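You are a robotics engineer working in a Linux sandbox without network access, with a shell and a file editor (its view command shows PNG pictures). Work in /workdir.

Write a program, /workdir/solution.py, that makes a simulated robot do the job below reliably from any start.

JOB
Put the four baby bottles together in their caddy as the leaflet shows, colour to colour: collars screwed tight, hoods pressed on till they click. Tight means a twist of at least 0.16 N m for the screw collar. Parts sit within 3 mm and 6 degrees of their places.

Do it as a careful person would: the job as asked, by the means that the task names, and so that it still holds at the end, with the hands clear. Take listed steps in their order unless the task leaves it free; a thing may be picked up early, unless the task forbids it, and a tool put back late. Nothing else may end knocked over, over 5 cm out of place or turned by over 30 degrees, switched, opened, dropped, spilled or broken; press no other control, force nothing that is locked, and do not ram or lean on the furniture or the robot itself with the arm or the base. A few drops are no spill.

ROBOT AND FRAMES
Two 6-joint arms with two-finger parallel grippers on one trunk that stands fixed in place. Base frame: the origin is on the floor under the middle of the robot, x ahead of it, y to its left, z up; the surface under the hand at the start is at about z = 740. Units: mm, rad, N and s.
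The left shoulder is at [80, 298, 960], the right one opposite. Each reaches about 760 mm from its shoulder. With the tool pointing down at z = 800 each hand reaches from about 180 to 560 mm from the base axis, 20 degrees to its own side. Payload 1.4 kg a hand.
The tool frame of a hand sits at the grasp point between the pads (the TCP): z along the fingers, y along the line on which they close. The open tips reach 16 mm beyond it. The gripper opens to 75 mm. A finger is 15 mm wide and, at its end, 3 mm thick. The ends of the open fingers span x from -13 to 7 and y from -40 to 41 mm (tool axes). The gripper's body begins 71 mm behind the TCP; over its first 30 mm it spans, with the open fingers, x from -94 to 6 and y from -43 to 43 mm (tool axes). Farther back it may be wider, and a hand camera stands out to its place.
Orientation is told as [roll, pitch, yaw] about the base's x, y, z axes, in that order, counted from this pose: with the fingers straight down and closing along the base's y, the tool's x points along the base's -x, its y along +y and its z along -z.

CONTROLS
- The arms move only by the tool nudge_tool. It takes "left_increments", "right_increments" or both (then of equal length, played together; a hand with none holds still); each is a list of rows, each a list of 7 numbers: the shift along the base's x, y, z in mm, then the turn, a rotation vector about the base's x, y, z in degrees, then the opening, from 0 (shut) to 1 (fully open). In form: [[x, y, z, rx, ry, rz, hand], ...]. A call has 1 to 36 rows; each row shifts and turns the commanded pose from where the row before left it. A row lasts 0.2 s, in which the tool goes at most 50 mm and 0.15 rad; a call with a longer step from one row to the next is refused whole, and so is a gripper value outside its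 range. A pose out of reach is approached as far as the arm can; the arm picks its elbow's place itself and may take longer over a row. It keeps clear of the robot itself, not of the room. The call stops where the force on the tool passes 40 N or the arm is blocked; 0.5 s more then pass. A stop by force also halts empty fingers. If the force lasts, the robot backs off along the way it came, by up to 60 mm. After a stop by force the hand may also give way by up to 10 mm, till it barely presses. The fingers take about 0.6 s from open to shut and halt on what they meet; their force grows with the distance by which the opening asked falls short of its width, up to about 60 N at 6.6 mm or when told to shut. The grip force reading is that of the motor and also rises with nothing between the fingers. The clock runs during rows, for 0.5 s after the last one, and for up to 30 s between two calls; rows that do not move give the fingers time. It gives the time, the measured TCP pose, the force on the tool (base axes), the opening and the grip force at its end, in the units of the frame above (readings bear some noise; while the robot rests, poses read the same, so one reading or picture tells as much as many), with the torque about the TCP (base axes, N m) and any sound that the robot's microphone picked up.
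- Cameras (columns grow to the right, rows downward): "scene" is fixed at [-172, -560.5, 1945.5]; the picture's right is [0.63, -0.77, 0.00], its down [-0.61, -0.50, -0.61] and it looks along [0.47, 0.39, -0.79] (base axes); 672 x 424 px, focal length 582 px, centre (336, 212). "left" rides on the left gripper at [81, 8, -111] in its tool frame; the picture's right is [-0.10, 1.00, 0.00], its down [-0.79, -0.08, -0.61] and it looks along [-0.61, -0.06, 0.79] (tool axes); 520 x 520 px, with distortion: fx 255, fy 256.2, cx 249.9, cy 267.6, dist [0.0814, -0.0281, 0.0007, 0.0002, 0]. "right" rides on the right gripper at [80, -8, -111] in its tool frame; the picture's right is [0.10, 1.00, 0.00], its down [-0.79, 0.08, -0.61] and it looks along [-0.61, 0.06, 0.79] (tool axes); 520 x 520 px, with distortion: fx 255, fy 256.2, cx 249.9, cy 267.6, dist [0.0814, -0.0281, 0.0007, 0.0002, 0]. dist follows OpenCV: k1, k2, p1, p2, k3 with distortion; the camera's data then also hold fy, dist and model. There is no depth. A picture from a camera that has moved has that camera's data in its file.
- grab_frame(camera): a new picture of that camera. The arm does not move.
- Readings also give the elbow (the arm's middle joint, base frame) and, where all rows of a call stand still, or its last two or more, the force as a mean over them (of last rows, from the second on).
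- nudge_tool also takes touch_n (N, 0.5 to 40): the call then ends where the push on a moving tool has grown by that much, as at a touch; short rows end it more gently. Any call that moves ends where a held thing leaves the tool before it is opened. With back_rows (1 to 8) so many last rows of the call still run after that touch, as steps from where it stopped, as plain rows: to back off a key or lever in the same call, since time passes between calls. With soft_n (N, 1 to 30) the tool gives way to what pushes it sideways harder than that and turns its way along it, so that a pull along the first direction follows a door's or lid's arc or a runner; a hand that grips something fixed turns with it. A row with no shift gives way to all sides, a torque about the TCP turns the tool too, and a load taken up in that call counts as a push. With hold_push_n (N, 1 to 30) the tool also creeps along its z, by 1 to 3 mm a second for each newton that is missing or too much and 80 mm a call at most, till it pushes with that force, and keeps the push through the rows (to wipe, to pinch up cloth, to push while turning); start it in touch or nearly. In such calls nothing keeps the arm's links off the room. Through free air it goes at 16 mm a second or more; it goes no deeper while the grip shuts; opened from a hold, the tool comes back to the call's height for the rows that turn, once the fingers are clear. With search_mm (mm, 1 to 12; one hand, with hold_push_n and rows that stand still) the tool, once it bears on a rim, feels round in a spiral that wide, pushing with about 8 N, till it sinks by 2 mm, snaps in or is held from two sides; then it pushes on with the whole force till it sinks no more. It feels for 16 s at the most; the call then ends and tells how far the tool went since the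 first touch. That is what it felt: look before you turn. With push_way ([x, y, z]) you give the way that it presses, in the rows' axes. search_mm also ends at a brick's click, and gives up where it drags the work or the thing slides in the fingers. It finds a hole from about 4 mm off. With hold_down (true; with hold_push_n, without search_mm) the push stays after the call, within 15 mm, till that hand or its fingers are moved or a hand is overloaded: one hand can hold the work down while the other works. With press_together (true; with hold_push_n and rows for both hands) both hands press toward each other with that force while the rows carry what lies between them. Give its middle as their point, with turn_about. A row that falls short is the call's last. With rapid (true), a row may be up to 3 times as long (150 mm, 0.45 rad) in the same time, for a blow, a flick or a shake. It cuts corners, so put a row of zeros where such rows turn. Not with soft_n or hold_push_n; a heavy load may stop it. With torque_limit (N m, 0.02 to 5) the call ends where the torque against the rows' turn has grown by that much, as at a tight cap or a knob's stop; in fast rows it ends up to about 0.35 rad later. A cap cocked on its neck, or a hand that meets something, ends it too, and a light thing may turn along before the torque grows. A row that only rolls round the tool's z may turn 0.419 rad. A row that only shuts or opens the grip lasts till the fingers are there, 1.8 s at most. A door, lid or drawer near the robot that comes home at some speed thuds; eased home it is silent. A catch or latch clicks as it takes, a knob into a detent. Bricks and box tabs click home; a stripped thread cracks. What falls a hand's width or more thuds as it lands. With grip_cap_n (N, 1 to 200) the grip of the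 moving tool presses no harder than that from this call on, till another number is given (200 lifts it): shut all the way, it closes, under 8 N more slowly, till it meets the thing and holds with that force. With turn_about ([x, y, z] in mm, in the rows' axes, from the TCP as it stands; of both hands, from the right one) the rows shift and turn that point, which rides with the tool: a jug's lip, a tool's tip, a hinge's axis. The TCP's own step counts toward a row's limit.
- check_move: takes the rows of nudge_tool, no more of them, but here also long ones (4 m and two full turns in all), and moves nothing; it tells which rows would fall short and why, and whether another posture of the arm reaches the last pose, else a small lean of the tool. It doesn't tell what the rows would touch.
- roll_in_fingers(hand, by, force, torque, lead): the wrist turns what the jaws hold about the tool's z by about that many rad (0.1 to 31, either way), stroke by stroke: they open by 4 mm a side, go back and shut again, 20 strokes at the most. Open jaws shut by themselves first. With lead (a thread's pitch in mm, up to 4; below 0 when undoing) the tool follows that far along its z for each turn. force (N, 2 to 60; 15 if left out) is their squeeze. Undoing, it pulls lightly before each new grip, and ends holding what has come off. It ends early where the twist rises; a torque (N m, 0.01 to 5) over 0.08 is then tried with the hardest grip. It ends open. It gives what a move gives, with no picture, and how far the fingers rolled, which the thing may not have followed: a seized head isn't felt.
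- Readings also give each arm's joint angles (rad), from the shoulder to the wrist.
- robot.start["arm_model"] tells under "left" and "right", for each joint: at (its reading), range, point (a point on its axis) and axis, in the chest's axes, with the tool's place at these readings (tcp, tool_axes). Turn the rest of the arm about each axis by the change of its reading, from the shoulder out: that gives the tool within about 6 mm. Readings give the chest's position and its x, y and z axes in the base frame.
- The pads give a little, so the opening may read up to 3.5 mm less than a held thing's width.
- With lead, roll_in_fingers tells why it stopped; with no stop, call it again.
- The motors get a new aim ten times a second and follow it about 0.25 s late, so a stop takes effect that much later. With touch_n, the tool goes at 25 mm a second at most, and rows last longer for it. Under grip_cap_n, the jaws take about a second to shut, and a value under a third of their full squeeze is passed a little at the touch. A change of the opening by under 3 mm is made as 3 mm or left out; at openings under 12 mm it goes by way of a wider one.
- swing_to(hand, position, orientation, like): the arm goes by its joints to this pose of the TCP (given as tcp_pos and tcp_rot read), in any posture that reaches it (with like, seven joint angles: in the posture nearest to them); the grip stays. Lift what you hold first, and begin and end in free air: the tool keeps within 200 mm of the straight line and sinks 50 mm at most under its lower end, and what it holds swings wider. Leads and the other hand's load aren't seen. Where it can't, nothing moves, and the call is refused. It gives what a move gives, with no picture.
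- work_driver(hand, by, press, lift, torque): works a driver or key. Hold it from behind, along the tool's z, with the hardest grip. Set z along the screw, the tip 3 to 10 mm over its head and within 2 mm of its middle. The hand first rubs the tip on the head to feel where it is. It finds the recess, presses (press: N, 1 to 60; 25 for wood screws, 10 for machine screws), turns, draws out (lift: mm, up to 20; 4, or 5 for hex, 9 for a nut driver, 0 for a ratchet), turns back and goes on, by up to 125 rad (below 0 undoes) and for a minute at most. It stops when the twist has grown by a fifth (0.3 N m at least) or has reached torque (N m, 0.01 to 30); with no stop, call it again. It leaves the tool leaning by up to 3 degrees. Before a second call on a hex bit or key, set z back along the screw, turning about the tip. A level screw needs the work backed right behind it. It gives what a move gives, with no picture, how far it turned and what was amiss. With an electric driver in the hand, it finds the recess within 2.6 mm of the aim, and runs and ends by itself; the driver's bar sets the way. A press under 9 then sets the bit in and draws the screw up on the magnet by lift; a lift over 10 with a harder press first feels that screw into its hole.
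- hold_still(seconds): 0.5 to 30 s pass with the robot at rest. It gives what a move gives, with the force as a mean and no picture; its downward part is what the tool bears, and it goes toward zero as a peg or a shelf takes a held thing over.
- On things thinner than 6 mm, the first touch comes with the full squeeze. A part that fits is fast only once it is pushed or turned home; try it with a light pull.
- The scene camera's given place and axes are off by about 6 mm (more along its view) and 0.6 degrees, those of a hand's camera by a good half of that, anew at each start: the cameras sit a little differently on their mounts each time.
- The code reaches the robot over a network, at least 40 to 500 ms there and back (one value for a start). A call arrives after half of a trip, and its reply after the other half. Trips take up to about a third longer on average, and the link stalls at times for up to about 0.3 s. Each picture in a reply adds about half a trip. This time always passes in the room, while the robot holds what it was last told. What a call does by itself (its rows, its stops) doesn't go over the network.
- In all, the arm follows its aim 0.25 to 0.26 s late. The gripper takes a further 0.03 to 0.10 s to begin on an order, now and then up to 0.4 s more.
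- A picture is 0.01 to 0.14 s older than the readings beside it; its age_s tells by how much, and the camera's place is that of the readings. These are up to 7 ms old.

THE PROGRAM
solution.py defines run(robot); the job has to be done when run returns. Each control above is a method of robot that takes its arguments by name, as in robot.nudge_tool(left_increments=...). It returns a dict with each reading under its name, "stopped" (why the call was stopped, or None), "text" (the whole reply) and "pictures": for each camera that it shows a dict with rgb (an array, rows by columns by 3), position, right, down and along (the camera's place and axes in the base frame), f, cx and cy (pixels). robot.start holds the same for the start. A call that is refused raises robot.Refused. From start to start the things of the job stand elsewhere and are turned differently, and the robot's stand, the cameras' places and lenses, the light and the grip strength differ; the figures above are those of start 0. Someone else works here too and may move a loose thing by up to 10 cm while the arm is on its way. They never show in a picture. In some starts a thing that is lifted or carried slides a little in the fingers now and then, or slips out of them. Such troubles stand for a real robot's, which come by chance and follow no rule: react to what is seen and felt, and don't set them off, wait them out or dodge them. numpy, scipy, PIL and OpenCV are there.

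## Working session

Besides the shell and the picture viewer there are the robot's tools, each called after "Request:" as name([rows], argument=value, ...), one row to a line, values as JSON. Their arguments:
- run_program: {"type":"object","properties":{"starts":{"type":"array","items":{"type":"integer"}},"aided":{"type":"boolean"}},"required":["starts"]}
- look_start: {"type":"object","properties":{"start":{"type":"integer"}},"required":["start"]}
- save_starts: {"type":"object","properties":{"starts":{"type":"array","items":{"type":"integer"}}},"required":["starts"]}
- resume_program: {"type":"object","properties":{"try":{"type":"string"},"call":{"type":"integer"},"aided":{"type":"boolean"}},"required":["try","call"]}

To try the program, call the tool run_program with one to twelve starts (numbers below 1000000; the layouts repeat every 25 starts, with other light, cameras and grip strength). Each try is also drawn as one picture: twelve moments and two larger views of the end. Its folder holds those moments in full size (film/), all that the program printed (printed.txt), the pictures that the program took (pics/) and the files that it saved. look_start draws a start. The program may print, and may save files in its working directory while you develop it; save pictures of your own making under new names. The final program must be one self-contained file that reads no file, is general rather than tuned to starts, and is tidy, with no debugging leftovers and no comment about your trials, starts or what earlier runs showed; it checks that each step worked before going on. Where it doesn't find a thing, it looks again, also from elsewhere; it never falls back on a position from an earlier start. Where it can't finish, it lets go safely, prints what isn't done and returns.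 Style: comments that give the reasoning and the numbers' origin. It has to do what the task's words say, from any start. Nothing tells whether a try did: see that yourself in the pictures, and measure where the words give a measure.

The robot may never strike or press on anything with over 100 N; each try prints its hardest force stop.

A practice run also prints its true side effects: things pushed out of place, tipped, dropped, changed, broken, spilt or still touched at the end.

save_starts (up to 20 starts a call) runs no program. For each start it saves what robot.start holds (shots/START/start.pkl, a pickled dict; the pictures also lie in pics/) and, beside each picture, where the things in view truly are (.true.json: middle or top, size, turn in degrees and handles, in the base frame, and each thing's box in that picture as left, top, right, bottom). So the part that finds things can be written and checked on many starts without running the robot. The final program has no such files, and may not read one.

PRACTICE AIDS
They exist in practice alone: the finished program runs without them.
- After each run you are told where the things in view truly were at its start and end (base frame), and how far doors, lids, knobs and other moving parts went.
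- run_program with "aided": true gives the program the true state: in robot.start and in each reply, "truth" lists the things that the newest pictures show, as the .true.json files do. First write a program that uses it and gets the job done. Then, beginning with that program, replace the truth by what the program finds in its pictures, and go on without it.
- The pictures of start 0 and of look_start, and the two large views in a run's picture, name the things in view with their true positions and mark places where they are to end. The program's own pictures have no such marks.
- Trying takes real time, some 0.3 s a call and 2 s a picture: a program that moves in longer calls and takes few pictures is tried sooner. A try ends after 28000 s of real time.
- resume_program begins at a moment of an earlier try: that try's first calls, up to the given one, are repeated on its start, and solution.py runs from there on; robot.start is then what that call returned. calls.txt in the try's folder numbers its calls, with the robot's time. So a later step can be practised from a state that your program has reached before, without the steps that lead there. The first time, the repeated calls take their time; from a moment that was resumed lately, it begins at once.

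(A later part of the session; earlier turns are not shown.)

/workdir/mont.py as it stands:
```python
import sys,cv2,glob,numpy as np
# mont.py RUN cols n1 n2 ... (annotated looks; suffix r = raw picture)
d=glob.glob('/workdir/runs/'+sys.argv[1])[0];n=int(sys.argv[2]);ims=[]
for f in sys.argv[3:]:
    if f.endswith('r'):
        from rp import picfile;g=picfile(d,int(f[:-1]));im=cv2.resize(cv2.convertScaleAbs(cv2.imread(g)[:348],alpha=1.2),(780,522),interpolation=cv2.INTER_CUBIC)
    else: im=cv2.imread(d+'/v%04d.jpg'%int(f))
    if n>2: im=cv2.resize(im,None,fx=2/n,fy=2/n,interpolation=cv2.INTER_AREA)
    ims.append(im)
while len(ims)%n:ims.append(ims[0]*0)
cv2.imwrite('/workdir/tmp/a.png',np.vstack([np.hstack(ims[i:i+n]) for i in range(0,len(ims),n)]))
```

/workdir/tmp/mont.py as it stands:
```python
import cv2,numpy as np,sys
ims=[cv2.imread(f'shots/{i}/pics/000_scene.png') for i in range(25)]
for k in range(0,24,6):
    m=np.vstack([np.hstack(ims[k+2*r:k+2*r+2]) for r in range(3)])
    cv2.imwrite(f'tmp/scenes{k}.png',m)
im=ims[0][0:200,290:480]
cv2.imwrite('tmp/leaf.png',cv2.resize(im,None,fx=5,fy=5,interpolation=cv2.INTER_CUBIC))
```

```bash
cd /workdir && cat src/5_arm.py && cat src/7_bench.py
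```

```text
# --------------------------------------------------------------------------- moving an arm

# Measured by pressing on the table: each joint is a spring (N m per rad) that stays short of
# its aim by a band of friction (rad).  A call stops as blocked at 0.175 rad off the aim.
STIFFNESS = np.array([80.0, 80, 80, 10, 10, 10])
FRICTION = np.array([2.7, 7.5, 4.5, 4.0, 4.2, 4.0]) / 1000
MOST_BEND = .157
# An aim that rocks ever less leaves each joint in the middle of its band.  The first swing goes up.
ROCKING = np.outer([2.2, -1.9, 1.6, -1.3, 1, -.7, 0], FRICTION * (1, -1, 1, -1, 1, 1))
OPEN = 75.0


class Trouble(Exception):
    """A step did not work out; the job looks at what is there and plans anew."""


def bend(side, q, press):
    """How far past q the joints have to aim for the tool to press down with this force."""
    return -levers(side, q)[..., 2, :] / 1000 * press / STIFFNESS


def most_press(side, q):
    with np.errstate(divide="ignore"):
        return ((MOST_BEND - FRICTION) / abs(bend(side, q, 1.0))).min(-1)


def margins(q):
    """How far each joint is from the end of its range; below 0 where there is no posture."""
    return np.nan_to_num(np.minimum(q - LOW, HIGH - q), nan=-1)


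def between(start, goal, count):
    shares = np.arange(1, count + 1)[:, None] / count
    return pose(turn(shares * turn_of(goal[:3, :3] @ start[:3, :3].T)) @ start[:3, :3],
                start[:3, 3] + shares * (goal[:3, 3] - start[:3, 3]))


def gap(a, b):
    """The distance and the angle between poses."""
    return norm(a[..., :3, 3] - b[..., :3, 3]), norm(turn_of(a[..., :3, :3] @ np.swapaxes(b[..., :3, :3], -1, -2)))


class Arm:
    """One arm, moved in true coordinates as the map has them."""

    def __init__(self, robot, side, world, snapped):
        self.robot, self.side, self.world, self.snapped = robot, side, world, snapped
        self.handled = None                         # the kind and colour of the part that it went for last
        self.read(robot.start)
        self.aim, self.aim_known = self.q, False    # the posture that the motors are asked for
        self.sag, self.pushed = np.zeros(6), np.zeros(6)
        self.opening, self.load, self.parked = OPEN, None, False
        self.back = None                            # the way out, while the fingers are round something

    def read(self, reply):
        self.q = np.delete(np.array(reply[self.side + "_joint angles"], float), 2)
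        self.width = reply[self.side + "_grip_width"]
        self.listen(reply)

    def listen(self, reply):
        if any("heard" in line and "snap" in line for line in reply["text"].splitlines()):
            self.snapped.add(self.handled)

    @property
    def tool(self):
        return self.world.tool(self.side, self.q)

    def play(self, aims, **options):
        """Send the motors through these postures, one to a row.  Gives why it stopped, if it did."""
        aims = np.clip(aims, LOW + (.01, .01, .13, .01, .01, .01), HIGH - .01)
        steps = [self.aim]
        for aim in aims:                            # a row goes 50 mm and 0.15 rad at the most
            distance, angle = gap(*chain(self.side, np.array([steps[-1], aim]))[0])
            steps += list(np.linspace(steps[-1], aim, 2 + int(max(distance / 45, angle / .135)))[1:])
        tools = chain(self.side, np.array(steps))[0]
        turns = turn_of(tools[1:, :3, :3] @ np.swapaxes(tools[:-1, :3, :3], 1, 2))
        rows = np.c_[np.diff(tools[:, :3, 3], axis=0), np.degrees(turns), np.full(len(turns), self.opening / OPEN)]
        self.parked = False
        for first in range(0, len(rows), 36):
            reply = self.robot.nudge_tool(**{self.side + "_increments": rows[first:first + 36].tolist()}, **options)
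            self.read(reply)
            if reply["stopped"] or "out of reach" in reply["text"]:
                # The robot then aims at where the hand is, and no longer where the rows left it.
                self.aim, self.aim_known, self.pushed = self.q, False, np.zeros(6)
                return reply["stopped"] or "out of reach"
            self.aim = steps[min(first + 36, len(rows))]
        return None

    def follow(self, path, press=0.0, **options):
        """Make the joints read along a path, pressing down with `press` (a number, or one for each step)."""
        goal, slack, aims = self.q, self.aim - self.q - self.pushed, []
        for q, force in zip(path, np.broadcast_to(press, len(path))):
            moving = abs(q - goal) > .0016          # one step of the joints' encoders
            slack = np.where(moving, self.sag + FRICTION * np.sign(q - goal), slack)
            goal, self.pushed = np.where(moving, q, goal), bend(self.side, q, force)
            aims.append(goal + slack + self.pushed)
        return self.play(aims, **options)

    def joints(self, tools):
        path = np.array([self.world.joints(self.side, tool) for tool in tools])
        if (margins(path) < (.01, .01, .12, .01, .01, .01)).any():
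            raise Trouble("a place is out of reach")
        return path

    def must(self, stop):
        if stop:
            raise Trouble(f"the {self.side} arm stopped: {stop}")

    def straight(self, goal, step):
        """The postures on a straight way to a pose, `step` mm to a row."""
        distance, angle = gap(self.tool, goal)
        return self.joints(between(self.tool, goal, 1 + int(max(distance / step, angle / .06))))

    def line(self, goal, step=10.0):
        self.must(self.follow(self.straight(goal, step)))

    def near(self, goal, sideways, height):
        error = self.tool[:3, 3] - goal[:3, 3]
        return norm(error[:2]) < sideways and abs(error[2]) < height and gap(self.tool, goal)[1] < .015

    def settle(self, goal, sideways=1.3, height=1.3, step=8.0):
        """Go to a pose through free air, and try again till the readings agree.  Each try scatters by 0.6 mm."""
        before = np.inf
        for _ in range(5):
            if self.near(goal, sideways, height):
                break
            path = self.straight(goal, step)
            self.must(self.play(np.vstack([path, path[-1] + ROCKING]) + self.sag))
            error = gap(self.tool, goal)[0]
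            # In free air each try halves the error, and the shoulder stays within twice its friction.
            if error > max(7, .8 * before) and abs(self.aim - self.q)[:2].max() > 2 * FRICTION[1]:
                self.sag = np.zeros(6)
                self.relax()
                self.must("something is in the way")
            before = error
            sag = self.sag + .5 * (path[-1] - self.q)
            self.sag = np.clip(sag, -.02, .02)
            if (sag != self.sag).any():             # more than any sag: the aim is not where it was thought to be
                self.aim, self.aim_known = self.aim - (sag - self.sag), False

    def leave(self):
        """Draw the fingers off what they are round, as far as the arm can."""
        back, self.back = self.back, None
        if back is None:
            return
        shifts = np.array([.05, .12, .22, .35, .5, .67, .84, 1])[:, None] * back + 2 * UP
        path = np.array([self.world.joints(self.side, tool) for tool in shifted(self.tool, shifts)])
        path = path[np.cumprod((margins(path) > (.01, .01, .18, .01, .01, .01)).all(1)) > 0]
        if len(path):
            self.follow(path)

    def relax(self):
        """Take the strain out of the arm, so that it does not jump when the fingers open."""
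        self.pushed = np.zeros(6)
        self.play([self.q + self.sag])

    def open(self, width):
        self.opening = min(width, OPEN)
        self.play([self.aim])

    def shut(self, force):
        self.opening = 0.0
        self.play([self.aim], grip_cap_n=force)

    def find_aim(self):
        """Rows are steps from the last aim, which is only roughly known at the start and after a stop."""
        tool = chain(self.side, self.q)[0]
        try:
            self.read(self.robot.swing_to(
                hand=self.side, position=tool[:3, 3].tolist(), like=np.insert(self.q, 2, 0).tolist(),
                orientation=Rotation.from_matrix(tool[:3, :3] @ DOWN).as_euler("xyz").tolist()))
        except self.robot.Refused:
            return
        self.aim, self.aim_known, self.sag = solve_chain(self.side, tool), True, np.zeros(6)

    def route(self, goal, room):
        """Postures from here to the goal: up, across and down, as low as the room allows."""
        load = self.load.body.points(self.load.inside) if self.load else np.zeros((0, 3))
        width = max(self.width, self.opening)
        points = np.vstack([hand_points(self.side, width)[0], load])
        ends = np.array([self.q, goal])
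        lowest = apply(self.world.tool(self.side, ends), points)[..., 2].min(1) - TABLE
        best, best_lack = None, np.inf
        for level in (0, 70, 105, 135, 165, 195, 225, 255, 290):
            corners = [ends[0], *(raised(q, max(0, level - low)) for q, low in zip(ends, lowest)), ends[1]]
            path = np.vstack([np.linspace(a, b, 2 + int(abs(b - a).max() / .015)) for a, b in zip(corners, corners[1:])])
            tools = self.world.tool(self.side, path)
            clear = room.clearance(self.side, path, width, load)
            distance, angle = gap(tools[1:], tools[:-1])
            way = np.r_[0, np.cumsum(np.maximum(distance, 290 * np.maximum(angle, abs(np.diff(path, axis=0)).max(1))))]
            # 25 mm from everything, but for the two ends, which may lie nearer to things.
            wanted = np.minimum.reduce([np.full(len(way), 25), clear[0] - 3 + way / 8, clear[-1] - 3 + (way[-1] - way) / 8])
            lack = (wanted - clear).max()
            if lack < best_lack - 2:
                best, best_lack = (path, way), lack
            if lack <= 0:
                break
        path, way = best
        marks = [0.0]                               # 34 mm to a row, easing in and out
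        while marks[-1] < way[-1]:
            marks.append(marks[-1] + min(34, 10 + .6 * marks[-1], 5 + .4 * (way[-1] - marks[-1])))
        return np.stack([np.interp(marks[1:] or marks, way, column) for column in path.T], 1)

    def travel(self, goal, room):
        """Go through free air to a posture."""
        self.must(self.follow(self.route(goal, room)))
        if not self.aim_known:
            self.find_aim()

    def park(self, room):
        """Wait high up at the arm's own side, out of the other's way."""
        if not self.parked:
            self.opening = OPEN
            self.travel(np.array([-.87, .05, 1.7, 1.25, np.pi / 2, 0]), room)
            self.parked = True


# --------------------------------------------------------------------------- looking and fetching

def lookout(side, heading, reach, height, tilt, roll):
    """The posture for a hand so far from its shoulder, leant outward and rolled (degrees; arrays too)."""
    heading, tilt, roll = np.radians([SIDE[side] * heading, tilt, SIDE[side] * roll])
    facing = about(2, heading)
    place = SHOULDER[side] * (1, 1, 0) + facing[..., 0] * np.expand_dims(reach, -1) + UP * np.expand_dims(height, -1)
    return solve_chain(side, pose(facing @ about(1, -tilt) @ about(2, roll) @ DOWN, place))


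# A near and a far arc of overlapping pictures cover all that an arm can reach.
SWEEP = [(35, 230, 960, 0, 0), (-10, 230, 960, 0, 20), (-50, 300, 995, 0, 0), (-50, 420, 980, 10, -30),
         (-25, 490, 960, 20, 30), (-10, 360, 990, 5, -50), (10, 470, 960, 20, -20), (30, 420, 980, 10, 40)]
LOOKOUTS = np.reshape(np.meshgrid(np.arange(-60, 49, 18), (250, 330, 410, 490), 990, (0, 15, 30), np.arange(-90, 91, 45)), (5, -1))
LATTICE = np.stack(np.meshgrid(*(np.arange(a, b, 25) for a, b in WORK_AREA.T), TABLE + 15), -1).reshape(-1, 3)

# A part that catches on a rim is lifted and tried again: in the middle, then round it.
ASIDES = np.array([(0, 0, 0), (0, 0, 0), (2, 0, 0), (-2, 0, 0), (0, 2, 0), (0, -2, 0), *(2.6 * CORNERS)])
# Where someone may have put the caddy, seen from where it was: up to 10 cm away, and turned.
CADDY_MOVES = np.array([pose(about(2, angle), np.array([x, y, 0])) for angle in np.radians(np.arange(-45, 46, 3))
                        for x in range(-114, 115, 6) for y in range(-114, 115, 6) if np.hypot(x, y) < 120])


class Bench:
    """The table as the robot knows it, and how a part is found, taken and put down."""

    def __init__(self, robot):
        self.robot, self.world, self.ground = robot, Map(dict(MOUNT)), Ground()
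        self.planned, self.shunned = None, []       # the tool's pose being worked towards; those that led to trouble
        self.snapped = set()                        # the parts that were heard to snap home
        self.arms = {side: Arm(robot, side, self.world, self.snapped) for side in SIDE}
        self.cups, self.lenses = self.world.cups, {}
        self.home = self.rack_home = None           # where the caddy and the rack stood before the robot moved them
        self.rack_lost = False
        self.caddy_ready = False                    # whether it stands near enough to work on
        self.doubt = np.ones(len(LATTICE))          # how likely an unknown part is at each lattice point

    def caddy(self):
        return caddy_pose(np.array([self.cups[colour].position for colour in COLOURS]))

    def room(self, *without):
        bodies = [body for body in self.world.bodies if body not in without]
        return Room(self.world, self.ground.heights(), bodies, self.caddy() if self.cups else None, self.shunned)

    def with_rack(self, rack):
        """The bench as it would be with the rack at this pose."""
        bench = copy.copy(self)
        bench.ground = copy.copy(self.ground)
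        bench.ground.rack = rack
        return bench

    def with_caddy(self, caddy):
        """The bench as it would be with the caddy at this pose."""
        bench, moved = copy.copy(self), {body: copy.copy(body) for body in self.stacks()}
        for body in moved.values():
            body.position = apply(caddy @ inverse(self.caddy()), body.position[None])[0]
        bench.world, bench.cups = copy.copy(self.world), {colour: moved[cup] for colour, cup in self.cups.items()}
        bench.world.bodies = [moved.get(body, body) for body in self.world.bodies]
        return bench

    def use(self, side):
        """The arm of this side, with the other one out of its way."""
        for arm in self.arms.values():
            if arm.side != side and not arm.parked:
                arm.park(self.room())
        return self.arms[side]

    # ---- looking

    def picture(self, arm):
        reply = self.robot.grab_frame(camera=arm.side)
        arm.listen(reply)
        return View(reply["pictures"][arm.side])

    def look(self, arm, astray=None):
        view, mount, held = self.picture(arm), self.world.mounts[arm.side], []
        view.hide_fingers(mount, arm.width)
        view.in_rack = inverse(self.ground.rack) @ self.camera(arm)
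        if arm.load:
            arm.load.check(view, mount, arm.width, arm.tool[2, :3], self.solids(arm.side, arm.q, view))
< truncated lines 299-387 >
            if count >= least and found():
                return True
            unsure = [b.position + HEIGHT[b.kind] * UP for b in self.world.bodies if b.seen < 2]
            weights = np.r_[self.doubt, np.full(len(unsure), 20 * self.doubt.max())]
            _, _, seen = self.look_at(np.vstack([LATTICE, *unsure]), weights, visited, astray)
            self.doubt[seen[:len(LATTICE)]] *= .3
        return found()

    def inspect(self, place, astray=None):
        """Look at a place from two new sides."""
        visited = []
        for _ in range(2):
            self.look_at(place + 40 * CORNERS, np.ones(4), visited, astray)

    def find_caddy(self):
        """Find the caddy after a move: the place where its colours fit best is tried, till each cup was seen."""
        cups, visited, since = list(self.cups.values()), [], self.world.looks
        places = self.caddy() @ CADDY_MOVES
        stacks = self.stacks()
        for _ in range(8):
            points = apply(self.caddy(), np.array([(x, y, 60) for x in range(-200, 201, 50) for y in (-60, 0, 60)], float))
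            arm, view, _ = self.look_at(points, np.ones(len(points)), visited)
            if sum(map(self.sees, cups)) < 2:
                motions, fit = places @ inverse(self.caddy()), 0
                for cup in cups:
                    layers = [layer for layer in cup.layers if layer[1] == cup.colour]
                    points = np.vstack(list(rings_of(layers, cup.position, cup.axis, 5))[:len(layers)]).reshape(-1, 3)
                    pixels = view.project(apply(inverse(self.camera(arm)) @ motions, points))
                    fit += view.coloured(cup.colour, pixels, .3).mean(1)    # out of sight: neither for nor against
                self.world.move(stacks, motions[fit.argmax()], spread(6, 0, 0, .05))
                for body in [b for b in self.world.bodies if b not in stacks and self.beneath(b.position)]:
                    self.world.remove(body)         # it was a moved cup, taken for something else
                self.look(arm)
                since = self.world.looks - 1
            if all(cup.last > since for cup in cups):
                footprint(plate_of(self.caddy()), self.ground.plates)
                self.caddy_ready = False
                return
        raise Trouble("the caddy was not found again")

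    def find_rack(self):
        """Outline the rack anew, from many sides."""
        points, visited = np.vstack([apply(self.ground.rack, rim_of(RACK_FOOT + (out, out, 0))) for out in (10, 70)]), []
        self.ground.forget_rack()
        weights = np.ones(len(points))
        for _ in range(6):
            weights[self.look_at(points, weights, visited)[2]] *= .3
        self.ground.outline_things()
        self.rack_lost = False

    def loose(self, kind, colour=None):
        """The parts of a kind that are not yet in place and were seen twice, the latest first."""
        bodies = [b for b in self.world.bodies if b.kind == kind and colour in (None, b.colour) and b.seen >= 2
                  and (kind == "cup" or not b.placed)]
        return sorted(bodies, key=lambda body: -body.last)

    # ---- planning

    def beneath(self, position):
        """The cup at this place with all that is in it."""
        return [b for b in self.world.bodies if b.placed and norm((b.position - position)[:2]) < 25]

    def stacks(self):
        """All that moves with the caddy."""
        return [b for b in self.world.bodies if b.placed or self.beneath(b.position) and b.position[2] > TABLE + 4]

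    def way_out(self, body):
        """The shifts that get a part free of what it lies in or under."""
        if self.beneath(body.position):
            return [SEATS[body.kind].rise * UP]
        if body.kind == "vent" and body.upright:    # it hangs in the rack, or leans on it
            return [45 * body.axis, 90 * body.axis]
        points, away = body.points(), unit(self.ground.off_rack(body.position[None])[0])
        out = next((out for out in range(0, 80, 5) if norm(self.ground.off_rack(points + out * away)).min() > 6), 0)
        return [out * away + 4 * UP, out * away + 20 * UP] if out else [20 * UP]

    def source(self, body, *without):
        room = self.room(body, *self.beneath(body.position), *without)
        place = self.world, room, grips_for(body), body.position, body.axis, self.way_out(body)
        station = Station(*place)
        if body.kind == "vent" and not body.upright and station.cost.min() > 3:
            return min([station] + [Station(*place, skew=skew) for skew in SKEWS], key=lambda each: each.cost.min())
        return station

    def stops(self, body, barred=None, tilts=None, count=18):
        """Free places on the table where this part could be set down as it lies, or at these tilts; if tilted, in 8 ways."""
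        room = self.room(body)
        free = distance_to((room.heights > 0) | widened(~self.ground.table, 25) | (False if barred is None else barred))
        places = [(x, y, TABLE) for x in range(250, 640, 15) for y in range(-570, 571, 15)]
        places = np.array([p for p in places if min(norm((p - s)[:2]) for s in SHOULDER.values()) < 580])
        # Room for the part and the fingers; the more and the nearer the middle, where both arms get, the better.
        room_left = free[cells_of(places)] - RADIUS[body.kind]
        order = np.argsort(-np.minimum(room_left, 45) + abs(places[:, 1]) / 20 + abs(places[:, 0] - 360) / 20)
        chosen = []
        for place in places[order[room_left[order] > 14]]:
            if len(chosen) < count and all(norm(place - other) > 55 for other in chosen):
                chosen.append(place)
        stations = []
        lying = [TIPPED[body.kind][0]] + [180] * int(body.axis[2] < -.95) if body.tipped else [RESTS[body.kind][0][0]]
        for tilt in tilts or lying:
            for heading in np.arange(8 if tilt % 180 else 1) * np.pi / 4:
                axis = about(2, heading) @ about(1, np.radians(tilt)) @ UP
                points = body.points((np.zeros(3), axis))
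                offset = -np.r_[points.mean(0)[:2], points[:, 2].min()]
                stations += [Station(self.world, room, grips_for(body), place + offset, axis, [20 * UP])
                             for place in chosen if free[cells_of(place + offset + points)].min() > 10]
        return stations

    # ---- taking and putting

    def approach(self, arm, body, tool, back):
        """Bring the fingers round a part, looking on the way, as someone may move it.  Gives the pose reached."""
        inside, planned, glimpses = body.in_view(tool), body.position, 0
        self.planned, arm.handled = tool, (body.kind, body.colour)
        arm.travel(arm.joints([shifted(tool, back)])[0], self.room())
        arm.back = back
        # The last look is from 3 mm higher on the part, where a small error meets neither table nor flange.
        for shift in (None, .5 * back + 3 * body.axis, 3 * body.axis):
            if shift is not None:
                arm.settle(shifted(tool, shift), 2 + norm(shift) / 20, 2.5 + norm(shift) / 20)
            view = self.look(arm)
            # What is out of sight or on its thread is taken to be where it was seen last.
            glimpses += self.sees(body) or body.turned or body.exposed(view, self.camera(arm)) < .5
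            if body not in self.world.bodies or norm(body.position - planned) > 15 or shift is not None and not glimpses:
                if not glimpses and not body.placed:
                    self.world.remove(body)
                self.suspect(planned)
                raise Trouble(f"the {body.colour} {body.kind} is not where it was")
            tool = aimed(tool, inside, body.position, body.axis)
        for _ in range(3):                          # a light part is easily nudged on the last millimetres
            arm.settle(tool, step=4)
            self.look(arm)
            tool = aimed(tool, inside, body.position, body.axis)
            if arm.near(tool, 2, 2.5):
                return tool
        if gap(arm.tool, tool)[0] > 7:
            raise Trouble(f"the hand does not get to the {body.colour} {body.kind}")
        return tool

    def take(self, body, source, option):
        choices, lean = source.options[option]
        arm, grip = self.use(choices.side), choices.grip
        arm.opening = choices.opening
        self.approach(arm, body, *choices.best(lean)[1:])
        arm.shut(grip.force)
        if abs(arm.width - grip.width) > grip.slack:
            self.world.loosen(body, body.rest_spread(8))
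            raise Trouble(f"the fingers closed to {arm.width:.0f} mm on the {body.colour} {body.kind}")
        arm.load, start = Load(body, grip, arm.tool), arm.tool
        self.world.remove(body)
        arm.back = source.shifts[-1]
        for shift in source.shifts:
            arm.line(shifted(start, shift), 6)
        arm.back = None
        self.look(arm)
        return arm

    def lower(self, arm, station, tool):
        """Bring the part in the hand down on a station.  False if it slid in the fingers on the way."""
        load, base, anchor = arm.load, station.base, arm.load.anchor
        height, rise, near, release = SEATS[load.body.kind] if base else (0, 20, 6, -.5)

        def goal(over):                             # a seat is where the map has it now
            return aimed(tool, load.inside, (base.position + height * UP if base else station.position) + over * UP, station.axis)

        arm.travel(arm.joints([goal(rise + 6)])[0], self.room())
        self.look(arm)
        if load.anchor is not anchor:
            return False
        arm.settle(goal(rise), 2, 3)
        arm.back = rise * UP
        arm.settle(goal(near), 1.5, 3)
        for aside in ASIDES:
            for _ in range(4 if base else 0):
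                self.look(arm)
                if load.anchor is not anchor:
                    return False
                if arm.near(shifted(goal(near), aside), .9, 1.7):
                    break
                arm.settle(shifted(goal(near), aside), .7, 1.4)
            if release == near:
                return True
            # No farther than the seat: pressed on it, a leaning hand gives way sideways.
            arm.line(shifted(arm.tool, (goal(release)[2, 3] - arm.tool[2, 3]) * UP), 3)
            if not base or arm.tool[2, 3] - goal(0)[2, 3] < 3:
                return True
            arm.line(shifted(arm.tool, (goal(near)[2, 3] - arm.tool[2, 3]) * UP), 4)
        arm.leave()
        self.inspect(base.position)                 # the part in the hand may have hidden its seat
        raise Trouble(f"the {load.body.colour} {load.body.kind} does not go down on its seat")

    def put(self, arm, station):
        """Set the part in the hand down at a station, planning for the way that it truly lies in the fingers."""
        load, base = arm.load, station.base
        kind, colour = load.body.kind, load.body.colour
        for _ in range(3):
            cost, tool, back = station.way(arm)
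            if cost == np.inf:
                raise Trouble(f"the {colour} {kind} cannot be put there as it lies in the fingers")
            self.planned = tool
            if self.lower(arm, station, tool):
                break
            arm.leave()
        else:
            raise Trouble(f"the {colour} {kind} keeps sliding in the fingers")
        arm.relax()
        level = base.position[2] + SEATS[kind].height if base else station.position[2]
        body, arm.load = Body(kind, colour, np.r_[apply(arm.tool, load.inside[0][None])[0, :2], level], station.axis), None
        if kind != "vent" and station.axis[2] < 1:  # it falls upright, or lies as only a tumbled part does
            body.askew = station.axis[2] < np.cos(np.radians(TIPPED[kind][1] + 1))
            body.position, body.axis = (body.position, body.axis) if body.askew else (np.r_[body.position[:2], TABLE], UP)
        body.seen = 1
        self.world.add(body, spread(2, 2, .04) if base and kind != "bottle" else body.rest_spread(3))
        arm.open(load.grip.opening)
        arm.back = back
        arm.leave()
        self.look(arm, kind)
        if not self.sees(body):
            self.suspect(body.position)

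    def put_anywhere(self, arm):
        """Set the part in the hand down on the table, as nearly as it rests as the hand can."""
        rest = RESTS[arm.load.body.kind][0][0]
        for tilt in sorted([rest, *range(12, 181, 24)], key=lambda tilt: abs(tilt - rest)):
            ways = [(stop.way(arm)[0], stop) for stop in self.stops(arm.load.body, tilts=[tilt])]
            cost, stop = min(ways, key=lambda way: way[0], default=(np.inf, None))
            if cost < np.inf:
                return self.put(arm, stop)
        raise Trouble("there is no place to set a part down")

    def carry(self, body, source, target):
        self.put(self.take(body, source, (source.cost + target.cost).argmin()), target)

    def stand_up(self, body):
        """One move towards having a tipped part upright.  It may have to be turned round or laid on its side first."""
        source, targets, stops = self.source(body), [], self.stops(body, count=6)
        for tilt in np.linspace(0, TIPPED[body.kind][1], 4):
            targets += self.stops(body, tilts=[tilt], count=6)
            cost, first = cheapest(source, targets, stops)
            if cost < 3 * RELAY:
                break
        if cost == np.inf:
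            self.inspect(body.position, body.kind)
            raise Trouble(f"there is no way to stand the {body.colour} {body.kind} up")
        self.carry(body, source, first)

    def set_aside(self, body, barred):
        source, stops = self.source(body), self.stops(body, barred)
        costs = [(source.cost + stop.cost).min() for stop in stops]
        if min(costs, default=np.inf) == np.inf:
            raise Trouble(f"the {body.colour} {body.kind} is in the way and cannot be moved")
        self.carry(body, source, stops[np.argmin(costs)])

    def recover(self):
        """After trouble: draw the hands back, and leave them empty."""
        for arm in self.arms.values():
            if arm.load and abs(arm.width - arm.load.grip.width) > arm.load.grip.slack + 2.5:
                arm.load = None
                self.suspect(arm.tool[:3, 3])
            if not arm.load and not arm.opening:
                arm.relax()
                arm.open(arm.width + 14)
            arm.leave()
        if self.caddy_lost:
            before = self.caddy()
            try:
                self.find_caddy()
            finally:
                self.home = self.caddy() @ inverse(before) @ self.home
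        if self.rack_lost:
            before = self.ground.rack
            self.find_rack()
            self.rack_home = self.ground.rack @ inverse(before) @ self.rack_home
        for arm in self.arms.values():
            if arm.load:
                self.look(arm)
                self.put_anywhere(arm)
```

```bash
cd /workdir && cat rp.py | head -70; ls runs 2>/dev/null | tail -3; ls -d */059* 2>/dev/null; sed -n '/def look(self/,/def inspect/p' src/7_bench.py
```

```text
import sys,glob,json,time;sys.path.insert(0,'/workdir')
import devmain as M
from devmain import *
np.set_printoptions(precision=2,suppress=True,linewidth=170)
def rd(r):return glob.glob('/workdir/runs/'+r)[0]
def job(r,n):
    return restore(max(f for f in glob.glob(rd(r)+'/ck*.pk') if int(f[-7:-3])<=n))
def picfile(d,n):
    G=[int(l.split()[0]) for l in open(d+'/calls.txt') if 'grab_frame' in l]
    F=sorted((f for f in glob.glob(d+'/pics/*.png') if not f.split('/')[-1].startswith('000_')),key=lambda f:int(f.split('/')[-1].split('_')[0]))
    return F[G.index(n)-len(G)]
def shot(r,n,j=None):
    d=rd(r);Q={q[0]:q for q in map(eval,open(d+'/q.txt'))};_,h,q,w=Q[n][:4]
    f=picfile(d,n);p=json.load(open(f[:-3]+'json'));p['rgb']=cv2.imread(f)[:,:,::-1];v=View(p)
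    if j:v.hide_fingers(j.world.mounts[h],w)
    return h,np.array(q),w,v
def looks(r):return [q[0] for q in map(eval,open(rd(r)+'/q.txt'))]
def zoom(v,S,al=None,f=4,half=70,reach=3):
    c=v.project(S[0].middle[None])[0];al=al or S
    A=np.array([[f,0,f*(half-c[0])],[0,f,f*(half-c[1])]],np.float32)
    im=cv2.warpAffine(np.clip(v.image*1.2,0,255).astype(np.uint8)[:,:,::-1],A,(2*half*f,2*half*f),flags=cv2.INTER_CUBIC)
    for s in S:
        if s.colour:
            p,n=open_outline(v,s,al)
            if not len(p):continue
            o,_=find_edges(v,s.colour,p,n,reach)
            for x,e in zip(v.project(p),o):cv2.circle(im,tuple(np.rint(A@np.r_[x,1]).astype(int)),1,(0,0,255) if e!=e else (255,255,255) if abs(e)<1.1 else (0,255,255),-1)
    return im
def show(ims,n=3):
    ims=list(ims)
    while len(ims)%n:ims.append(ims[0]*0)
    cv2.imwrite('/workdir/tmp/a.png',np.vstack([np.hstack(ims[i:i+n]) for i in range(0,len(ims),n)]))
057_start2
058_start24
059_start24
runs/059_start24
    def look(self, arm, astray=None):
        view, mount, held = self.picture(arm), self.world.mounts[arm.side], []
        view.hide_fingers(mount, arm.width)
        view.in_rack = inverse(self.ground.rack) @ self.camera(arm)
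        if arm.load:
            arm.load.check(view, mount, arm.width, arm.tool[2, :3], self.solids(arm.side, arm.q, view))
            held = solids_of(arm.load.body.layers, *arm.load.in_view(mount))
        was_lost = self.caddy_lost
        self.world.observe(arm.side, arm.q, view, held, astray)
        self.ground.carve(view, self.camera(arm), held + self.solids(arm.side, arm.q, view))
        if self.caddy_lost and not was_lost:
            raise Trouble("the caddy is not where it was")
        return view

    @property
    def caddy_lost(self):
        return self.world.caddy_missed >= 2

    def camera(self, arm):
        return self.world.camera(arm.side, arm.q)[0]

    def solids(self, side, q, view):
        return [solid for solids in self.world.ahead(view, self.world.camera(side, q)[0]).values() for solid in solids]

    def sees(self, body):
        return body in self.world.bodies and body.last == self.world.looks

    def in_sight(self, side, postures, points, room):
        """How well the camera shows each point (columns) in each posture (rows): 0 for not, 1 from 300 mm."""
        view, cameras = self.lenses[side], self.world.tool(side, postures) @ self.world.mounts[side]
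        own, eyes = apply(inverse(cameras), points), cameras[:, None, :3, 3]
        seen = view.shows(view.project(own)) & (own[..., 2] > 30) & (norm(own) < 480)
        for height in (35, 55, 75, 100):
            share = (TABLE + height - points[:, 2:]) / (eyes[..., 2:] - points[:, 2:])
            seen &= (room.heights[cells_of(points + share * (eyes - points))] < height) | (share[..., 0] < 0)
        return seen * np.minimum(300 / norm(own), 1.5)

    def survey(self):
        """Sweep both cameras over the table, and learn the cameras' mounts and the arms' errors."""
        shots, room = [], self.room()
        for side in SIDE:
            arm = self.use(side)
            for view in SWEEP:
                arm.travel(lookout(side, *view), room)
                shots.append((side, arm.q, self.picture(arm)))
            views = [view for _, _, view in shots[-len(SWEEP):]]
            self.world.mounts[side], self.lenses[side] = find_mount(side, views, arm.width), views[0]
            for view in views:
                view.hide_fingers(self.world.mounts[side], arm.width)
        for _ in range(2):                          # the first pass only finds the arms' errors
            self.world.restart()
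            for shot in shots:
                self.world.observe(*shot)
        for side, q, view in shots:
            self.ground.carve(view, self.world.camera(side, q)[0], self.solids(side, q, view))
        self.ground.outline_table()
        self.ground.outline_things()
        self.world.table = widened(self.ground.table, -20)
        self.doubt *= self.ground.table[cells_of(LATTICE)]
        room = self.room()
        for side, q, _ in shots:
            self.doubt[self.in_sight(side, q[None], LATTICE, room)[0] > 0] *= .3

    def suspect(self, place):
        """A part is gone from here.  It is most likely near: others move things by 10 cm at the most."""
        near = np.exp(-(norm(LATTICE[:, :2] - place[:2]) / 110) ** 2)
        self.doubt = np.maximum(self.doubt, (.03 + near) * self.ground.table[cells_of(LATTICE)])

    def look_at(self, points, weights, visited, astray=None):
        """Look at as much of these points as one picture shows, not from where it was tried.

        Gives the arm, its picture and which points that shows.
        """
        room, offers = self.room(), []
        for arm in [arm for arm in self.arms.values() if arm.load] or self.arms.values():
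            postures = lookout(arm.side, *LOOKOUTS)
            postures = postures[(margins(postures) > (.1, .1, .3, .1, .1, .1)).all(1)]
            postures = postures[room.clearance(arm.side, postures, OPEN) >= 25]
            seen = self.in_sight(arm.side, postures, points, room)
            gain = seen @ weights / (3 + abs(postures - arm.q).max(1) + arm.parked)
            for q in [arm.q] + [q for side, q in visited if side == arm.side]:
                gain *= np.minimum(abs(postures - q).max(1) / .6, 1) ** 2
            offers.append((gain.max(), arm.side, postures[gain.argmax()], seen[gain.argmax()] > 0))
        _, side, posture, seen = max(offers, key=lambda offer: offer[0])
        arm = self.use(side)
        visited += [(side, arm.q), (side, posture)]
        if not arm.load:
            arm.opening = OPEN
        arm.travel(posture, room)
        return arm, self.look(arm, astray), seen

    def search(self, found, astray=None, least=0, most=14):
        """Look from wherever most is still to be seen, till `found()` holds."""
        visited = []
        for count in range(most):
            if count >= least and found():
                return True
            unsure = [b.position + HEIGHT[b.kind] * UP for b in self.world.bodies if b.seen < 2]
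            weights = np.r_[self.doubt, np.full(len(unsure), 20 * self.doubt.max())]
            _, _, seen = self.look_at(np.vstack([LATTICE, *unsure]), weights, visited, astray)
            self.doubt[seen[:len(LATTICE)]] *= .3
        return found()

    def inspect(self, place, astray=None):
```

```bash
cd /workdir && sed -n '527,531p;560,564p;601,605p;624,628p' runs/059_start24/calls.txt | cut -c1-260; ls runs/059_start24 | grep -v '^v\|^ck' | head; grep -n "^ *\(52[6-9]\|530\|60[0-4]\)" runs/059_start24/log.txt | cut -c1-260 | head -30; cat wrap.py | head -120
```

```text
527 1245.2 s nudge_tool
528 1246.2 s nudge_tool
529 1247.3 s nudge_tool
530 1249.8 s nudge_tool
531 1252.5 s nudge_tool
560 1321.8 s nudge_tool
561 1323.0 s nudge_tool
562 1324.2 s nudge_tool
563 1326.6 s nudge_tool
564 1329.7 s nudge_tool
601 1403.3 s nudge_tool
602 1404.2 s nudge_tool
603 1405.4 s nudge_tool
604 1407.8 s nudge_tool
605 1411.0 s nudge_tool
624 1449.5 s nudge_tool
625 1450.5 s nudge_tool
626 1451.9 s nudge_tool
627 1454.2 s nudge_tool
628 1457.8 s nudge_tool
a.txt
calls.txt
film
film.png
log.txt
pics
printed.txt
q.txt
solution.py
27: 526   1243   shut 52.9 53.4
28: 530   1250  find_caddy
75: 600   1402   shut 52.5 52.9
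76: 604   1408  find_caddy


# =========================================================================== development only
import pickle, time, functools, os, sys, traceback
np.set_printoptions(precision=1, suppress=True, linewidth=200)
cv2.setNumThreads(1)
NM = {'baby bottle': 'bottle', 'vent tube': 'vent', 'teat': 'teat', 'screw collar': 'collar', 'bottle hood': 'hood'}
class Proxy:
    def __init__(s, robot, n=0):
        s.robot, s.n, s.start, s.Refused, s.clock, s.truth, s.wait = robot, n, robot.start, robot.Refused, robot.start['clock'], None, 0
        s.log = open('log.txt', 'w', buffering=1)
    def __getattr__(s, name):
        def call(**k):
            t = time.time()
            r = getattr(s.robot, name)(**k)
            s.wait += time.time() - t
            s.n += 1
            s.clock = r.get('clock', s.clock)
            if 'truth' in r and name == 'grab_frame': s.truth = r['truth']
            if name != 'grab_frame': s.last = r
            extra = [l for l in r['text'].split('\n') if 'heard' in l or 'reach' in l]
            if r.get('stopped') or extra: L('  !!', r.get('stopped'), extra)
            return r
        return call
def L(*a):
    print(f'{P.n:4d} {P.clock:6.0f}', *a, file=P.log)
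def truths(tr):
    out = []
    for t in tr or []:
        c = np.array(t['centre'], float); y = np.radians(t['yaw'])
        if 'caddy' in t['name']: out += [('cup', np.r_[c[:2] + (k - 1.5) * 82 * np.array([np.cos(y), np.sin(y)]), 740], 0) for k in range(4)]
        elif t['name'] in NM:
            k = NM[t['name']]; a = np.radians(t['tilt']); a = np.array([np.sin(a) * np.sin(y), -np.sin(a) * np.cos(y), np.cos(a)])
            out.append((k, c + a * {'vent': 32.3, 'bottle': -50, 'teat': -20, 'collar': -9, 'hood': -24}[k], t['tilt']))
    return out
def tr(kind, pos):
    c = [t for t in truths(P.truth) if t[0] == kind]
    if not c: return ''
    t = min(c, key=lambda t: norm(t[1] - pos))
    return f'true-est {t[1] - pos} tilt {t[2]}' if norm(t[1] - pos) < 120 else ''
def B(b): return f'{b.colour} {b.kind} {b.position} t{np.degrees(np.arccos(b.axis[2].clip(-1, 1))):.0f} s{b.seen}{"a" * int(b.askew)}'
def hook(cls, name, before=None, after=None):
    f = getattr(cls, name)
    @functools.wraps(f)
    def g(s, *a, **k):
        if before: before(s, *a, **k)
        r = f(s, *a, **k)
        if after: after(s, r, *a, **k)
        return r
    setattr(cls, name, g)
FOCUS = []
def after_look(s, view, arm, astray=None):
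    w = s.world; n = sum(b.last == w.looks for b in w.bodies); t = f'  look {arm.side[0]} n{n}'
    if arm.load:
        l = arm.load; l.position, l.axis = l.inside; p = apply(arm.tool, l.position[None])[0]
        for b in FOCUS:
            if b in w.bodies:
                cam, mo = w.camera(arm.side, arm.q); R_ = w.relative(arm.side, cam, mo, b, p)[:3]; R_ = cam[:3, :3] @ R_; t += f' sig {np.sqrt(np.diag(R_ @ w.covariance @ R_.T))}'
        t += f' load {"ok" if l.ok else "UNSEEN"} in {l.position} a{np.degrees(np.arctan2(l.axis[0], -l.axis[2])):.1f} w{arm.width} at {p} {tr(l.body.kind, p)} {" ".join(DBG[-2:])}'
    for b in FOCUS:
        t += f' | {"+" if s.sees(b) else "-" if b in w.bodies else "X"}{B(b)} {tr(b.kind, b.position)}'
    L(t)
    f = 1.5; im = cv2.resize(np.clip(view.image * 1.2, 0, 255).astype(np.uint8)[:, :, ::-1], None, fx=f, fy=f, interpolation=cv2.INTER_CUBIC)
    cam = w.camera(arm.side, arm.q)[0]; A = {b: S for b, S in w.ahead(view, cam).items()}
    if arm.load: A[arm.load] = solids_of(arm.load.body.layers, *arm.load.in_view(w.mounts[arm.side]))
    al = [x for S in A.values() for x in S]
    for b, S in A.items():
        for x in S:
            if x.colour and x.middle[2] < 330:
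                for p in view.project(open_outline(view, x, al)[0])[::2]:
                    cv2.circle(im, tuple(((p + .5) * f).astype(int)), 1, (255, 255, 255) if (b.ok if b is arm.load else b.last == w.looks) else (0, 0, 255), -1)
    cv2.putText(im, str(P.n), (5, 20), 0, .7, (0, 255, 255), 2)
    cv2.imwrite(f'v{P.n:04d}.jpg', im, [cv2.IMWRITE_JPEG_QUALITY, 80])
    QLOG.write(repr((P.n, arm.side, arm.q.tolist(), arm.width)) + '\n')
def focus(*b): FOCUS[:] = [x for x in b if x]
def save(s, name):
    rob = s.robot; s.robot = None
    for a in s.arms.values(): a.robot = None
    lenses = s.lenses; s.lenses = {}
    import copy, gzip
    for k, v in lenses.items():
        v = s.lenses[k] = copy.copy(v); v.masks = v.soft = v.pale = v.wood = None; v.image = np.zeros(v.image.shape[:2] + (0,))
    pts = s.ground.points; s.ground.points = None
    class Pk(pickle.Pickler):
        def persistent_id(_, o):
            if isinstance(o, type) and globals().get(o.__name__) is o and o.__name__ != 'Rotation': return o.__name__
            if isinstance(o, Grip):
                for k, v in GRIPS.items():
                    if o in v: return (k, v.index(o))
                for k, v in RIGHTING.items():
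                    if o in v: return (k, -1)
    try:
        with gzip.open(name, 'wb', 1) as f: Pk(f).dump(plain(s))
    except Exception as e: L('save failed', e)
    s.robot, s.lenses, s.ground.points = rob, lenses, pts
    for a in s.arms.values(): a.robot = rob
def plain(s):
    # objects -> nested dicts, so that no class has to be importable
    memo = {}
    def go(o):
        if isinstance(o, (Job, Map, Ground, Arm, Body, View, Load)):
            if id(o) not in memo:
                memo[id(o)] = d = {'__c': type(o).__name__}; d.update({k: go(v) for k, v in vars(o).items()})
            return memo[id(o)]
        if isinstance(o, dict): return {k: go(v) for k, v in o.items()}
        if isinstance(o, list): return [go(v) for v in o]
        return o
    return go(s)
def restore(name, robot=None):
    import gzip
    class Up(pickle.Unpickler):
        def persistent_load(_, k): return GRIPS[k[0]][k[1]] if k[1] >= 0 else RIGHTING[k[0]][0]
    memo = {}
    def go(o):
        if isinstance(o, dict) and '__c' in o:
            if id(o) not in memo:
                c = globals()[o['__c']]; memo[id(o)] = x = c.__new__(c)
                if c is Body: x.__init__(o['kind'], o['colour'], o['position'], o['axis'])
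                if c is Job and robot: x.__init__(robot)
                vars(x).update({k: go(v) for k, v in o.items() if k != '__c'})
```

```bash
cd /workdir && ./py mont.py 059_start24 4 525 532 534 536 540 543 547 565
```

```text
(no output)
```

View /workdir/tmp/a.png

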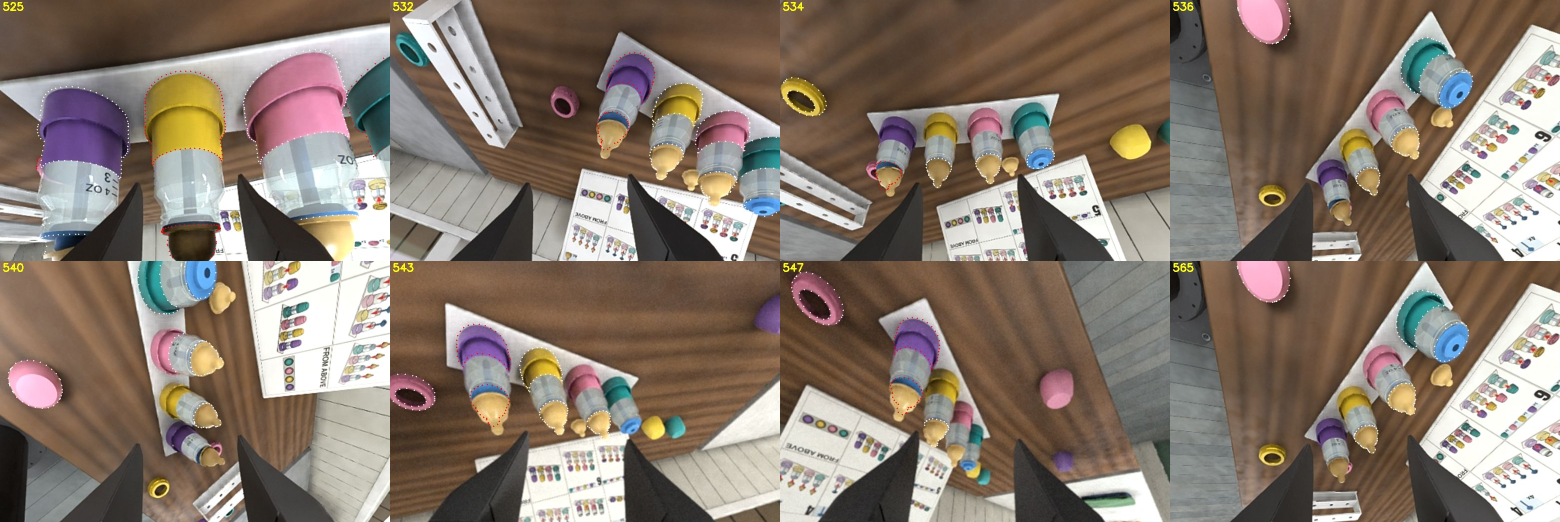

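```bash
cd /workdir && cat crop.py; ls runs/059_start24/film | head -20; ls runs/059_start24/pics | head; head -c 600 runs/059_start24/a.txt; sed -n 120,200p wrap.py
```

```text
from rp import *
ims=[]
for a in sys.argv[1:]:
    if '_' in a: r=a;continue
    a=str(max(n for n in looks(r) if n<=int(a)))
    im=cv2.resize(cv2.imread(f'{rd(r)}/v{int(a):04d}.jpg')[70:500,175:605],(400,400),interpolation=cv2.INTER_CUBIC)
    cv2.putText(im,r[4:]+' '+a,(5,20),0,.7,(0,255,255),2);ims.append(im)
show(ims,4)
00_1170s.png
01_1302s.png
02_1443s.png
03_1600s.png
04_1777s.png
05_1973s.png
06_2079s.png
07_2307s.png
08_2558s.png
09_2837s.png
10_3146s.png
11_3450s.png
1000_left.json
1000_left.png
1002_left.json
1002_left.png
1004_left.json
1004_left.png
1011_left.json
1011_left.png
1013_left.json
1013_left.png
(495, 'right', 9, [0.79106, 0.96457, 1.0308, 0.88757, 1.53022, -0.12063], [0.792, 0.958, 1.049, 0.88, 1.525, -0.119], [-2e-05, -0.00268, 0.0027, -0.00372, 0.00214, 0.00098], False, False, [0.79106, 0.96281, 1.00566, 0.91448, 1.53022, -0.12063])
(497, 'right', 10, [0.79107, 1.00898, 1.03929, 0.83001, 1.52601, -0.11392], [0.792, 1.012, 1.04, 0.831, 1.524, -0.115], [-2e-05, -0.00268, 0.0027, -0.00372, 0.00214, 0.00098], False, False, [0.78918, 1.01423, 1.03614, 0.83281, 1.52307, -0.11672])
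(499, 'right', 11, [0.7936, 1.07163, 1.03663, 0.76837, 1.52605, -0.11059], [0.794, 1.072, 1.035, 0.771, 1.52                vars(x).update({k: go(v) for k, v in o.items() if k != '__c'})
            return memo[id(o)]
        if isinstance(o, dict): return {k: go(v) for k, v in o.items()}
        if isinstance(o, list): return [go(v) for v in o]
        return o
    s = go(Up(gzip.open(name)).load()); s.robot = robot; s.ground.points = Ground().points
    for a in s.arms.values(): a.robot = robot; a.snapped = vars(s).setdefault("snapped", set()); vars(a).setdefault("handled", None)
    vars(s.ground).setdefault('rack', np.eye(4))
    if 'board' not in vars(s.ground): s.ground.outline_things(); s.rack_home = s.ground.rack; s.rack_lost = False
    vars(s.ground).setdefault("rack", np.eye(4)); vars(s.world).setdefault("table", widened(s.ground.table, -20))
    s.world.cups = s.cups; vars(s).setdefault('nearer', 0); vars(s.world).setdefault('caddy_missed', 0); vars(s).setdefault('caddy_ready', False)
    for c, b in vars(s).pop('stacks', {}).items(): s.world.remove(s.cups[c]); s.cups[c] = b; b.layers.append(('cup', c, -8.0))
    return s
def ck(s, *a):
    save(s, f'ck{P.n:04d}.pk'); L('==', *a, f'real {time.time() - T0:.0f} wait {P.wait:.0f}')
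DBG = []
def install():
    hook(Load, 'fitted', after=lambda s, r, *a: DBG.append(f'{r[0].support:.2f}/{r[0].count}' if r[0] else '-'))
    hook(Load, 'check', after=lambda s, r, *a: setattr(s, 'ok', r))
    hook(Bench, 'look', after=after_look)
    hook(Bench, 'approach', lambda s, arm, body, tool, back: (focus(body), L(' approach', arm.side, B(body), 'q', (100 * s.world.joints(arm.side, tool)).round())))
    hook(Bench, 'carry', lambda s, b, so, ta: setattr(P, 'target', ta))
    hook(Bench, 'take', lambda s, b, so, o: L(' take grip', so.options[o][0].grip.height, 'lean', np.degrees(so.options[o][0].grip.leans[so.options[o][1]]).round(), 'open', round(so.options[o][0].opening), 'cost', so.cost[o].round(1), P.target.cost[o].round(1), 'seat' if P.target.base else 'RELAY', P.target.position, P.target.axis), lambda s, r, *a: focus())
    hook(Bench, 'lower', lambda s, arm, st, tool: (focus(st.base), L(' put q', (100 * s.world.joints(arm.side, tool)).round(), st.position, st.axis)), lambda s, r, *a: r or L(' SLID'))
    hook(Bench, 'stand_up', lambda s, b: L(' STAND_UP', B(b)))
    hook(Map, 'add', after=lambda s, r, b, c: b.seen and FOCUS.append(b))
    hook(Arm, 'shut', after=lambda s, r, f: L('  shut', s.width, P.last[s.side + '_gripper_force']))
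    hook(Arm, 'settle', lambda s, *a, **k: setattr(P, 'n0', P.n), lambda s, r, goal, *a, **k: P.n > P.n0 + 2 and L('  settle', P.n - P.n0, 'off', s.tool[:3, 3] - goal[:3, 3]))
    hook(Arm, 'line', after=lambda s, r, *a, **k: s.load and FOCUS and L('  line', apply(s.tool, s.load.inside[0][None])[0] - (FOCUS[0].position + SEATS[s.load.body.kind][0] * UP), 'w', s.width))
    hook(Job, 'twist', after=lambda s, r, arm, collar, st, **k: L('  twist', r, k, B(collar), tr('collar', collar.position)))
    hook(Arm, 'follow', after=lambda s, r, path, press=0, **k: np.any(press) and L('  press', np.max(press), len(path), 'F', P.last[s.side + '_force'], 'M', P.last[s.side + '_moment'], 'tcp', s.tool[:3, 3], 'w', s.width))
    hook(Bench, 'search', lambda s, *a, **k: (focus(), L(' search')))
    hook(Bench, 'inspect', lambda s, p, *a: L(' inspect', p))
    hook(Bench, 'find_caddy', lambda s: (focus(*list(s.cups.values())[::3]), L(' find_caddy')), lambda s, r: L(' caddy', s.caddy()[:2, 3], np.degrees(turn_of(s.caddy()[:3, :3])[2]).round(), 'home', np.array(gap(s.caddy(), s.home)) * (1, 57.3)))
    hook(Job, 'slide_caddy', lambda s, g: L(' slide_caddy', g[:2, 3], np.degrees(turn_of(g[:3, :3])[2]).round()))
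    hook(Job, 'move_rack', lambda s, g: (focus(), L(' move_rack from', s.ground.rack[:2, 3], np.degrees(turn_of(s.ground.rack[:3, :3])[2]).round(), 'to', g[:2, 3], np.degrees(turn_of(g[:3, :3])[2]).round())))
    hook(Bench, 'find_rack', lambda s: L(' reckoned', s.ground.rack[:2, 3], np.degrees(turn_of(s.ground.rack[:3, :3])[2]).round()), lambda s, r: L(' rack', s.ground.rack[:2, 3], np.degrees(turn_of(s.ground.rack[:3, :3])[2]).round()))
    hook(Job, 'return_caddy', lambda s: ck(s, 'return_caddy'))
    hook(Job, 'shift_caddy', after=lambda s, r, b: r and L(' SHIFTED_CADDY', B(b)))
    hook(Job, 'drag', lambda s, b: L(' drag', B(b)))
    hook(Job, 'make_room', lambda s, b, *a: L(' make_room', B(b)))
    hook(Bench, 'set_aside', lambda s, b, *a: L(' set_aside', B(b)))
    hook(Job, 'fit', lambda s, kind: ck(s, 'fit', kind))
    hook(Job, 'bring_caddy', lambda s: L('== caddy', s.caddy()[:2, 3], [round(min(norm((c.position - x)[:2]) for x in SHOULDER.values())) for c in s.cups.values()]))
    hook(Job, 'find_all', lambda s: ck(s, 'find_all', len(s.world.bodies)), lambda s, r: L('found', {k: len(s.loose(k)) for k in STEPS}, len(s.world.bodies)))
    hook(Job, 'seated', after=lambda s, r, b, c: L(' seated', r, b.position - s.cups[c].position, B(b)))
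    hook(Job, 'stroke', after=lambda s, r, *a: L(' stroke', r.side, 'lean', np.degrees(BAND.leans[r.lean]).round(), 'deg', 4 * len(r.spins) - 4, 'N', r.press))
    ALOG = open('a.txt', 'w', buffering=1)
    hook(Arm, 'play', after=lambda s, r, aims, **k: ALOG.write(repr((P.n, s.side, len(aims), s.aim.round(5).tolist(), s.q.tolist(), s.sag.round(5).tolist(), bool(s.pushed.any()), bool(r), np.round(aims[-2] if len(aims) > 1 else aims[-1], 5).tolist())) + '\n'))
    hook(Trouble, '__init__', lambda s, *a: L('TROUBLE', *a))
plain_run = run
def run(robot):
    global P, T0, QLOG
    T0 = time.time(); QLOG = open('q.txt', 'w', buffering=1)
    pick = None
    if RESUME and robot.start['clock'] > 1:
        def off(f):
            j = restore(f)
            return sum(norm(a.q - np.delete(np.array(robot.start[k + '_joint angles']), 2)) for k, a in j.arms.items())
        pick = min(('/workdir/runs/%s/ck%04d.pk' % (r.split(':')[0], int(r.split(':')[1])) for r in RESUME.split(',')), key=off)
    P = Proxy(robot, int(pick[-7:-3]) if pick else 0); install()
    if pick:
        job = restore(pick, P); Job.survey = lambda s: None; Job.__init__ = lambda s, *a: vars(s).update(vars(job))
        if job.cups: Job.find_all = lambda s: True
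    if UNTIL:
        f = Job.fit
        def fit(s, kind):
            if kind == UNTIL: raise KeyboardInterrupt
            return f(s, kind)
        Job.fit = fit
    try: plain_run(P)
    except KeyboardInterrupt: pass
    except Exception: traceback.print_exc(file=P.log); print(traceback.format_exc()[-600:])
    L('END'); print('END calls', P.n, 'clock', round(P.clock), 'real', round(time.time() - T0), 'wait', round(P.wait))
```

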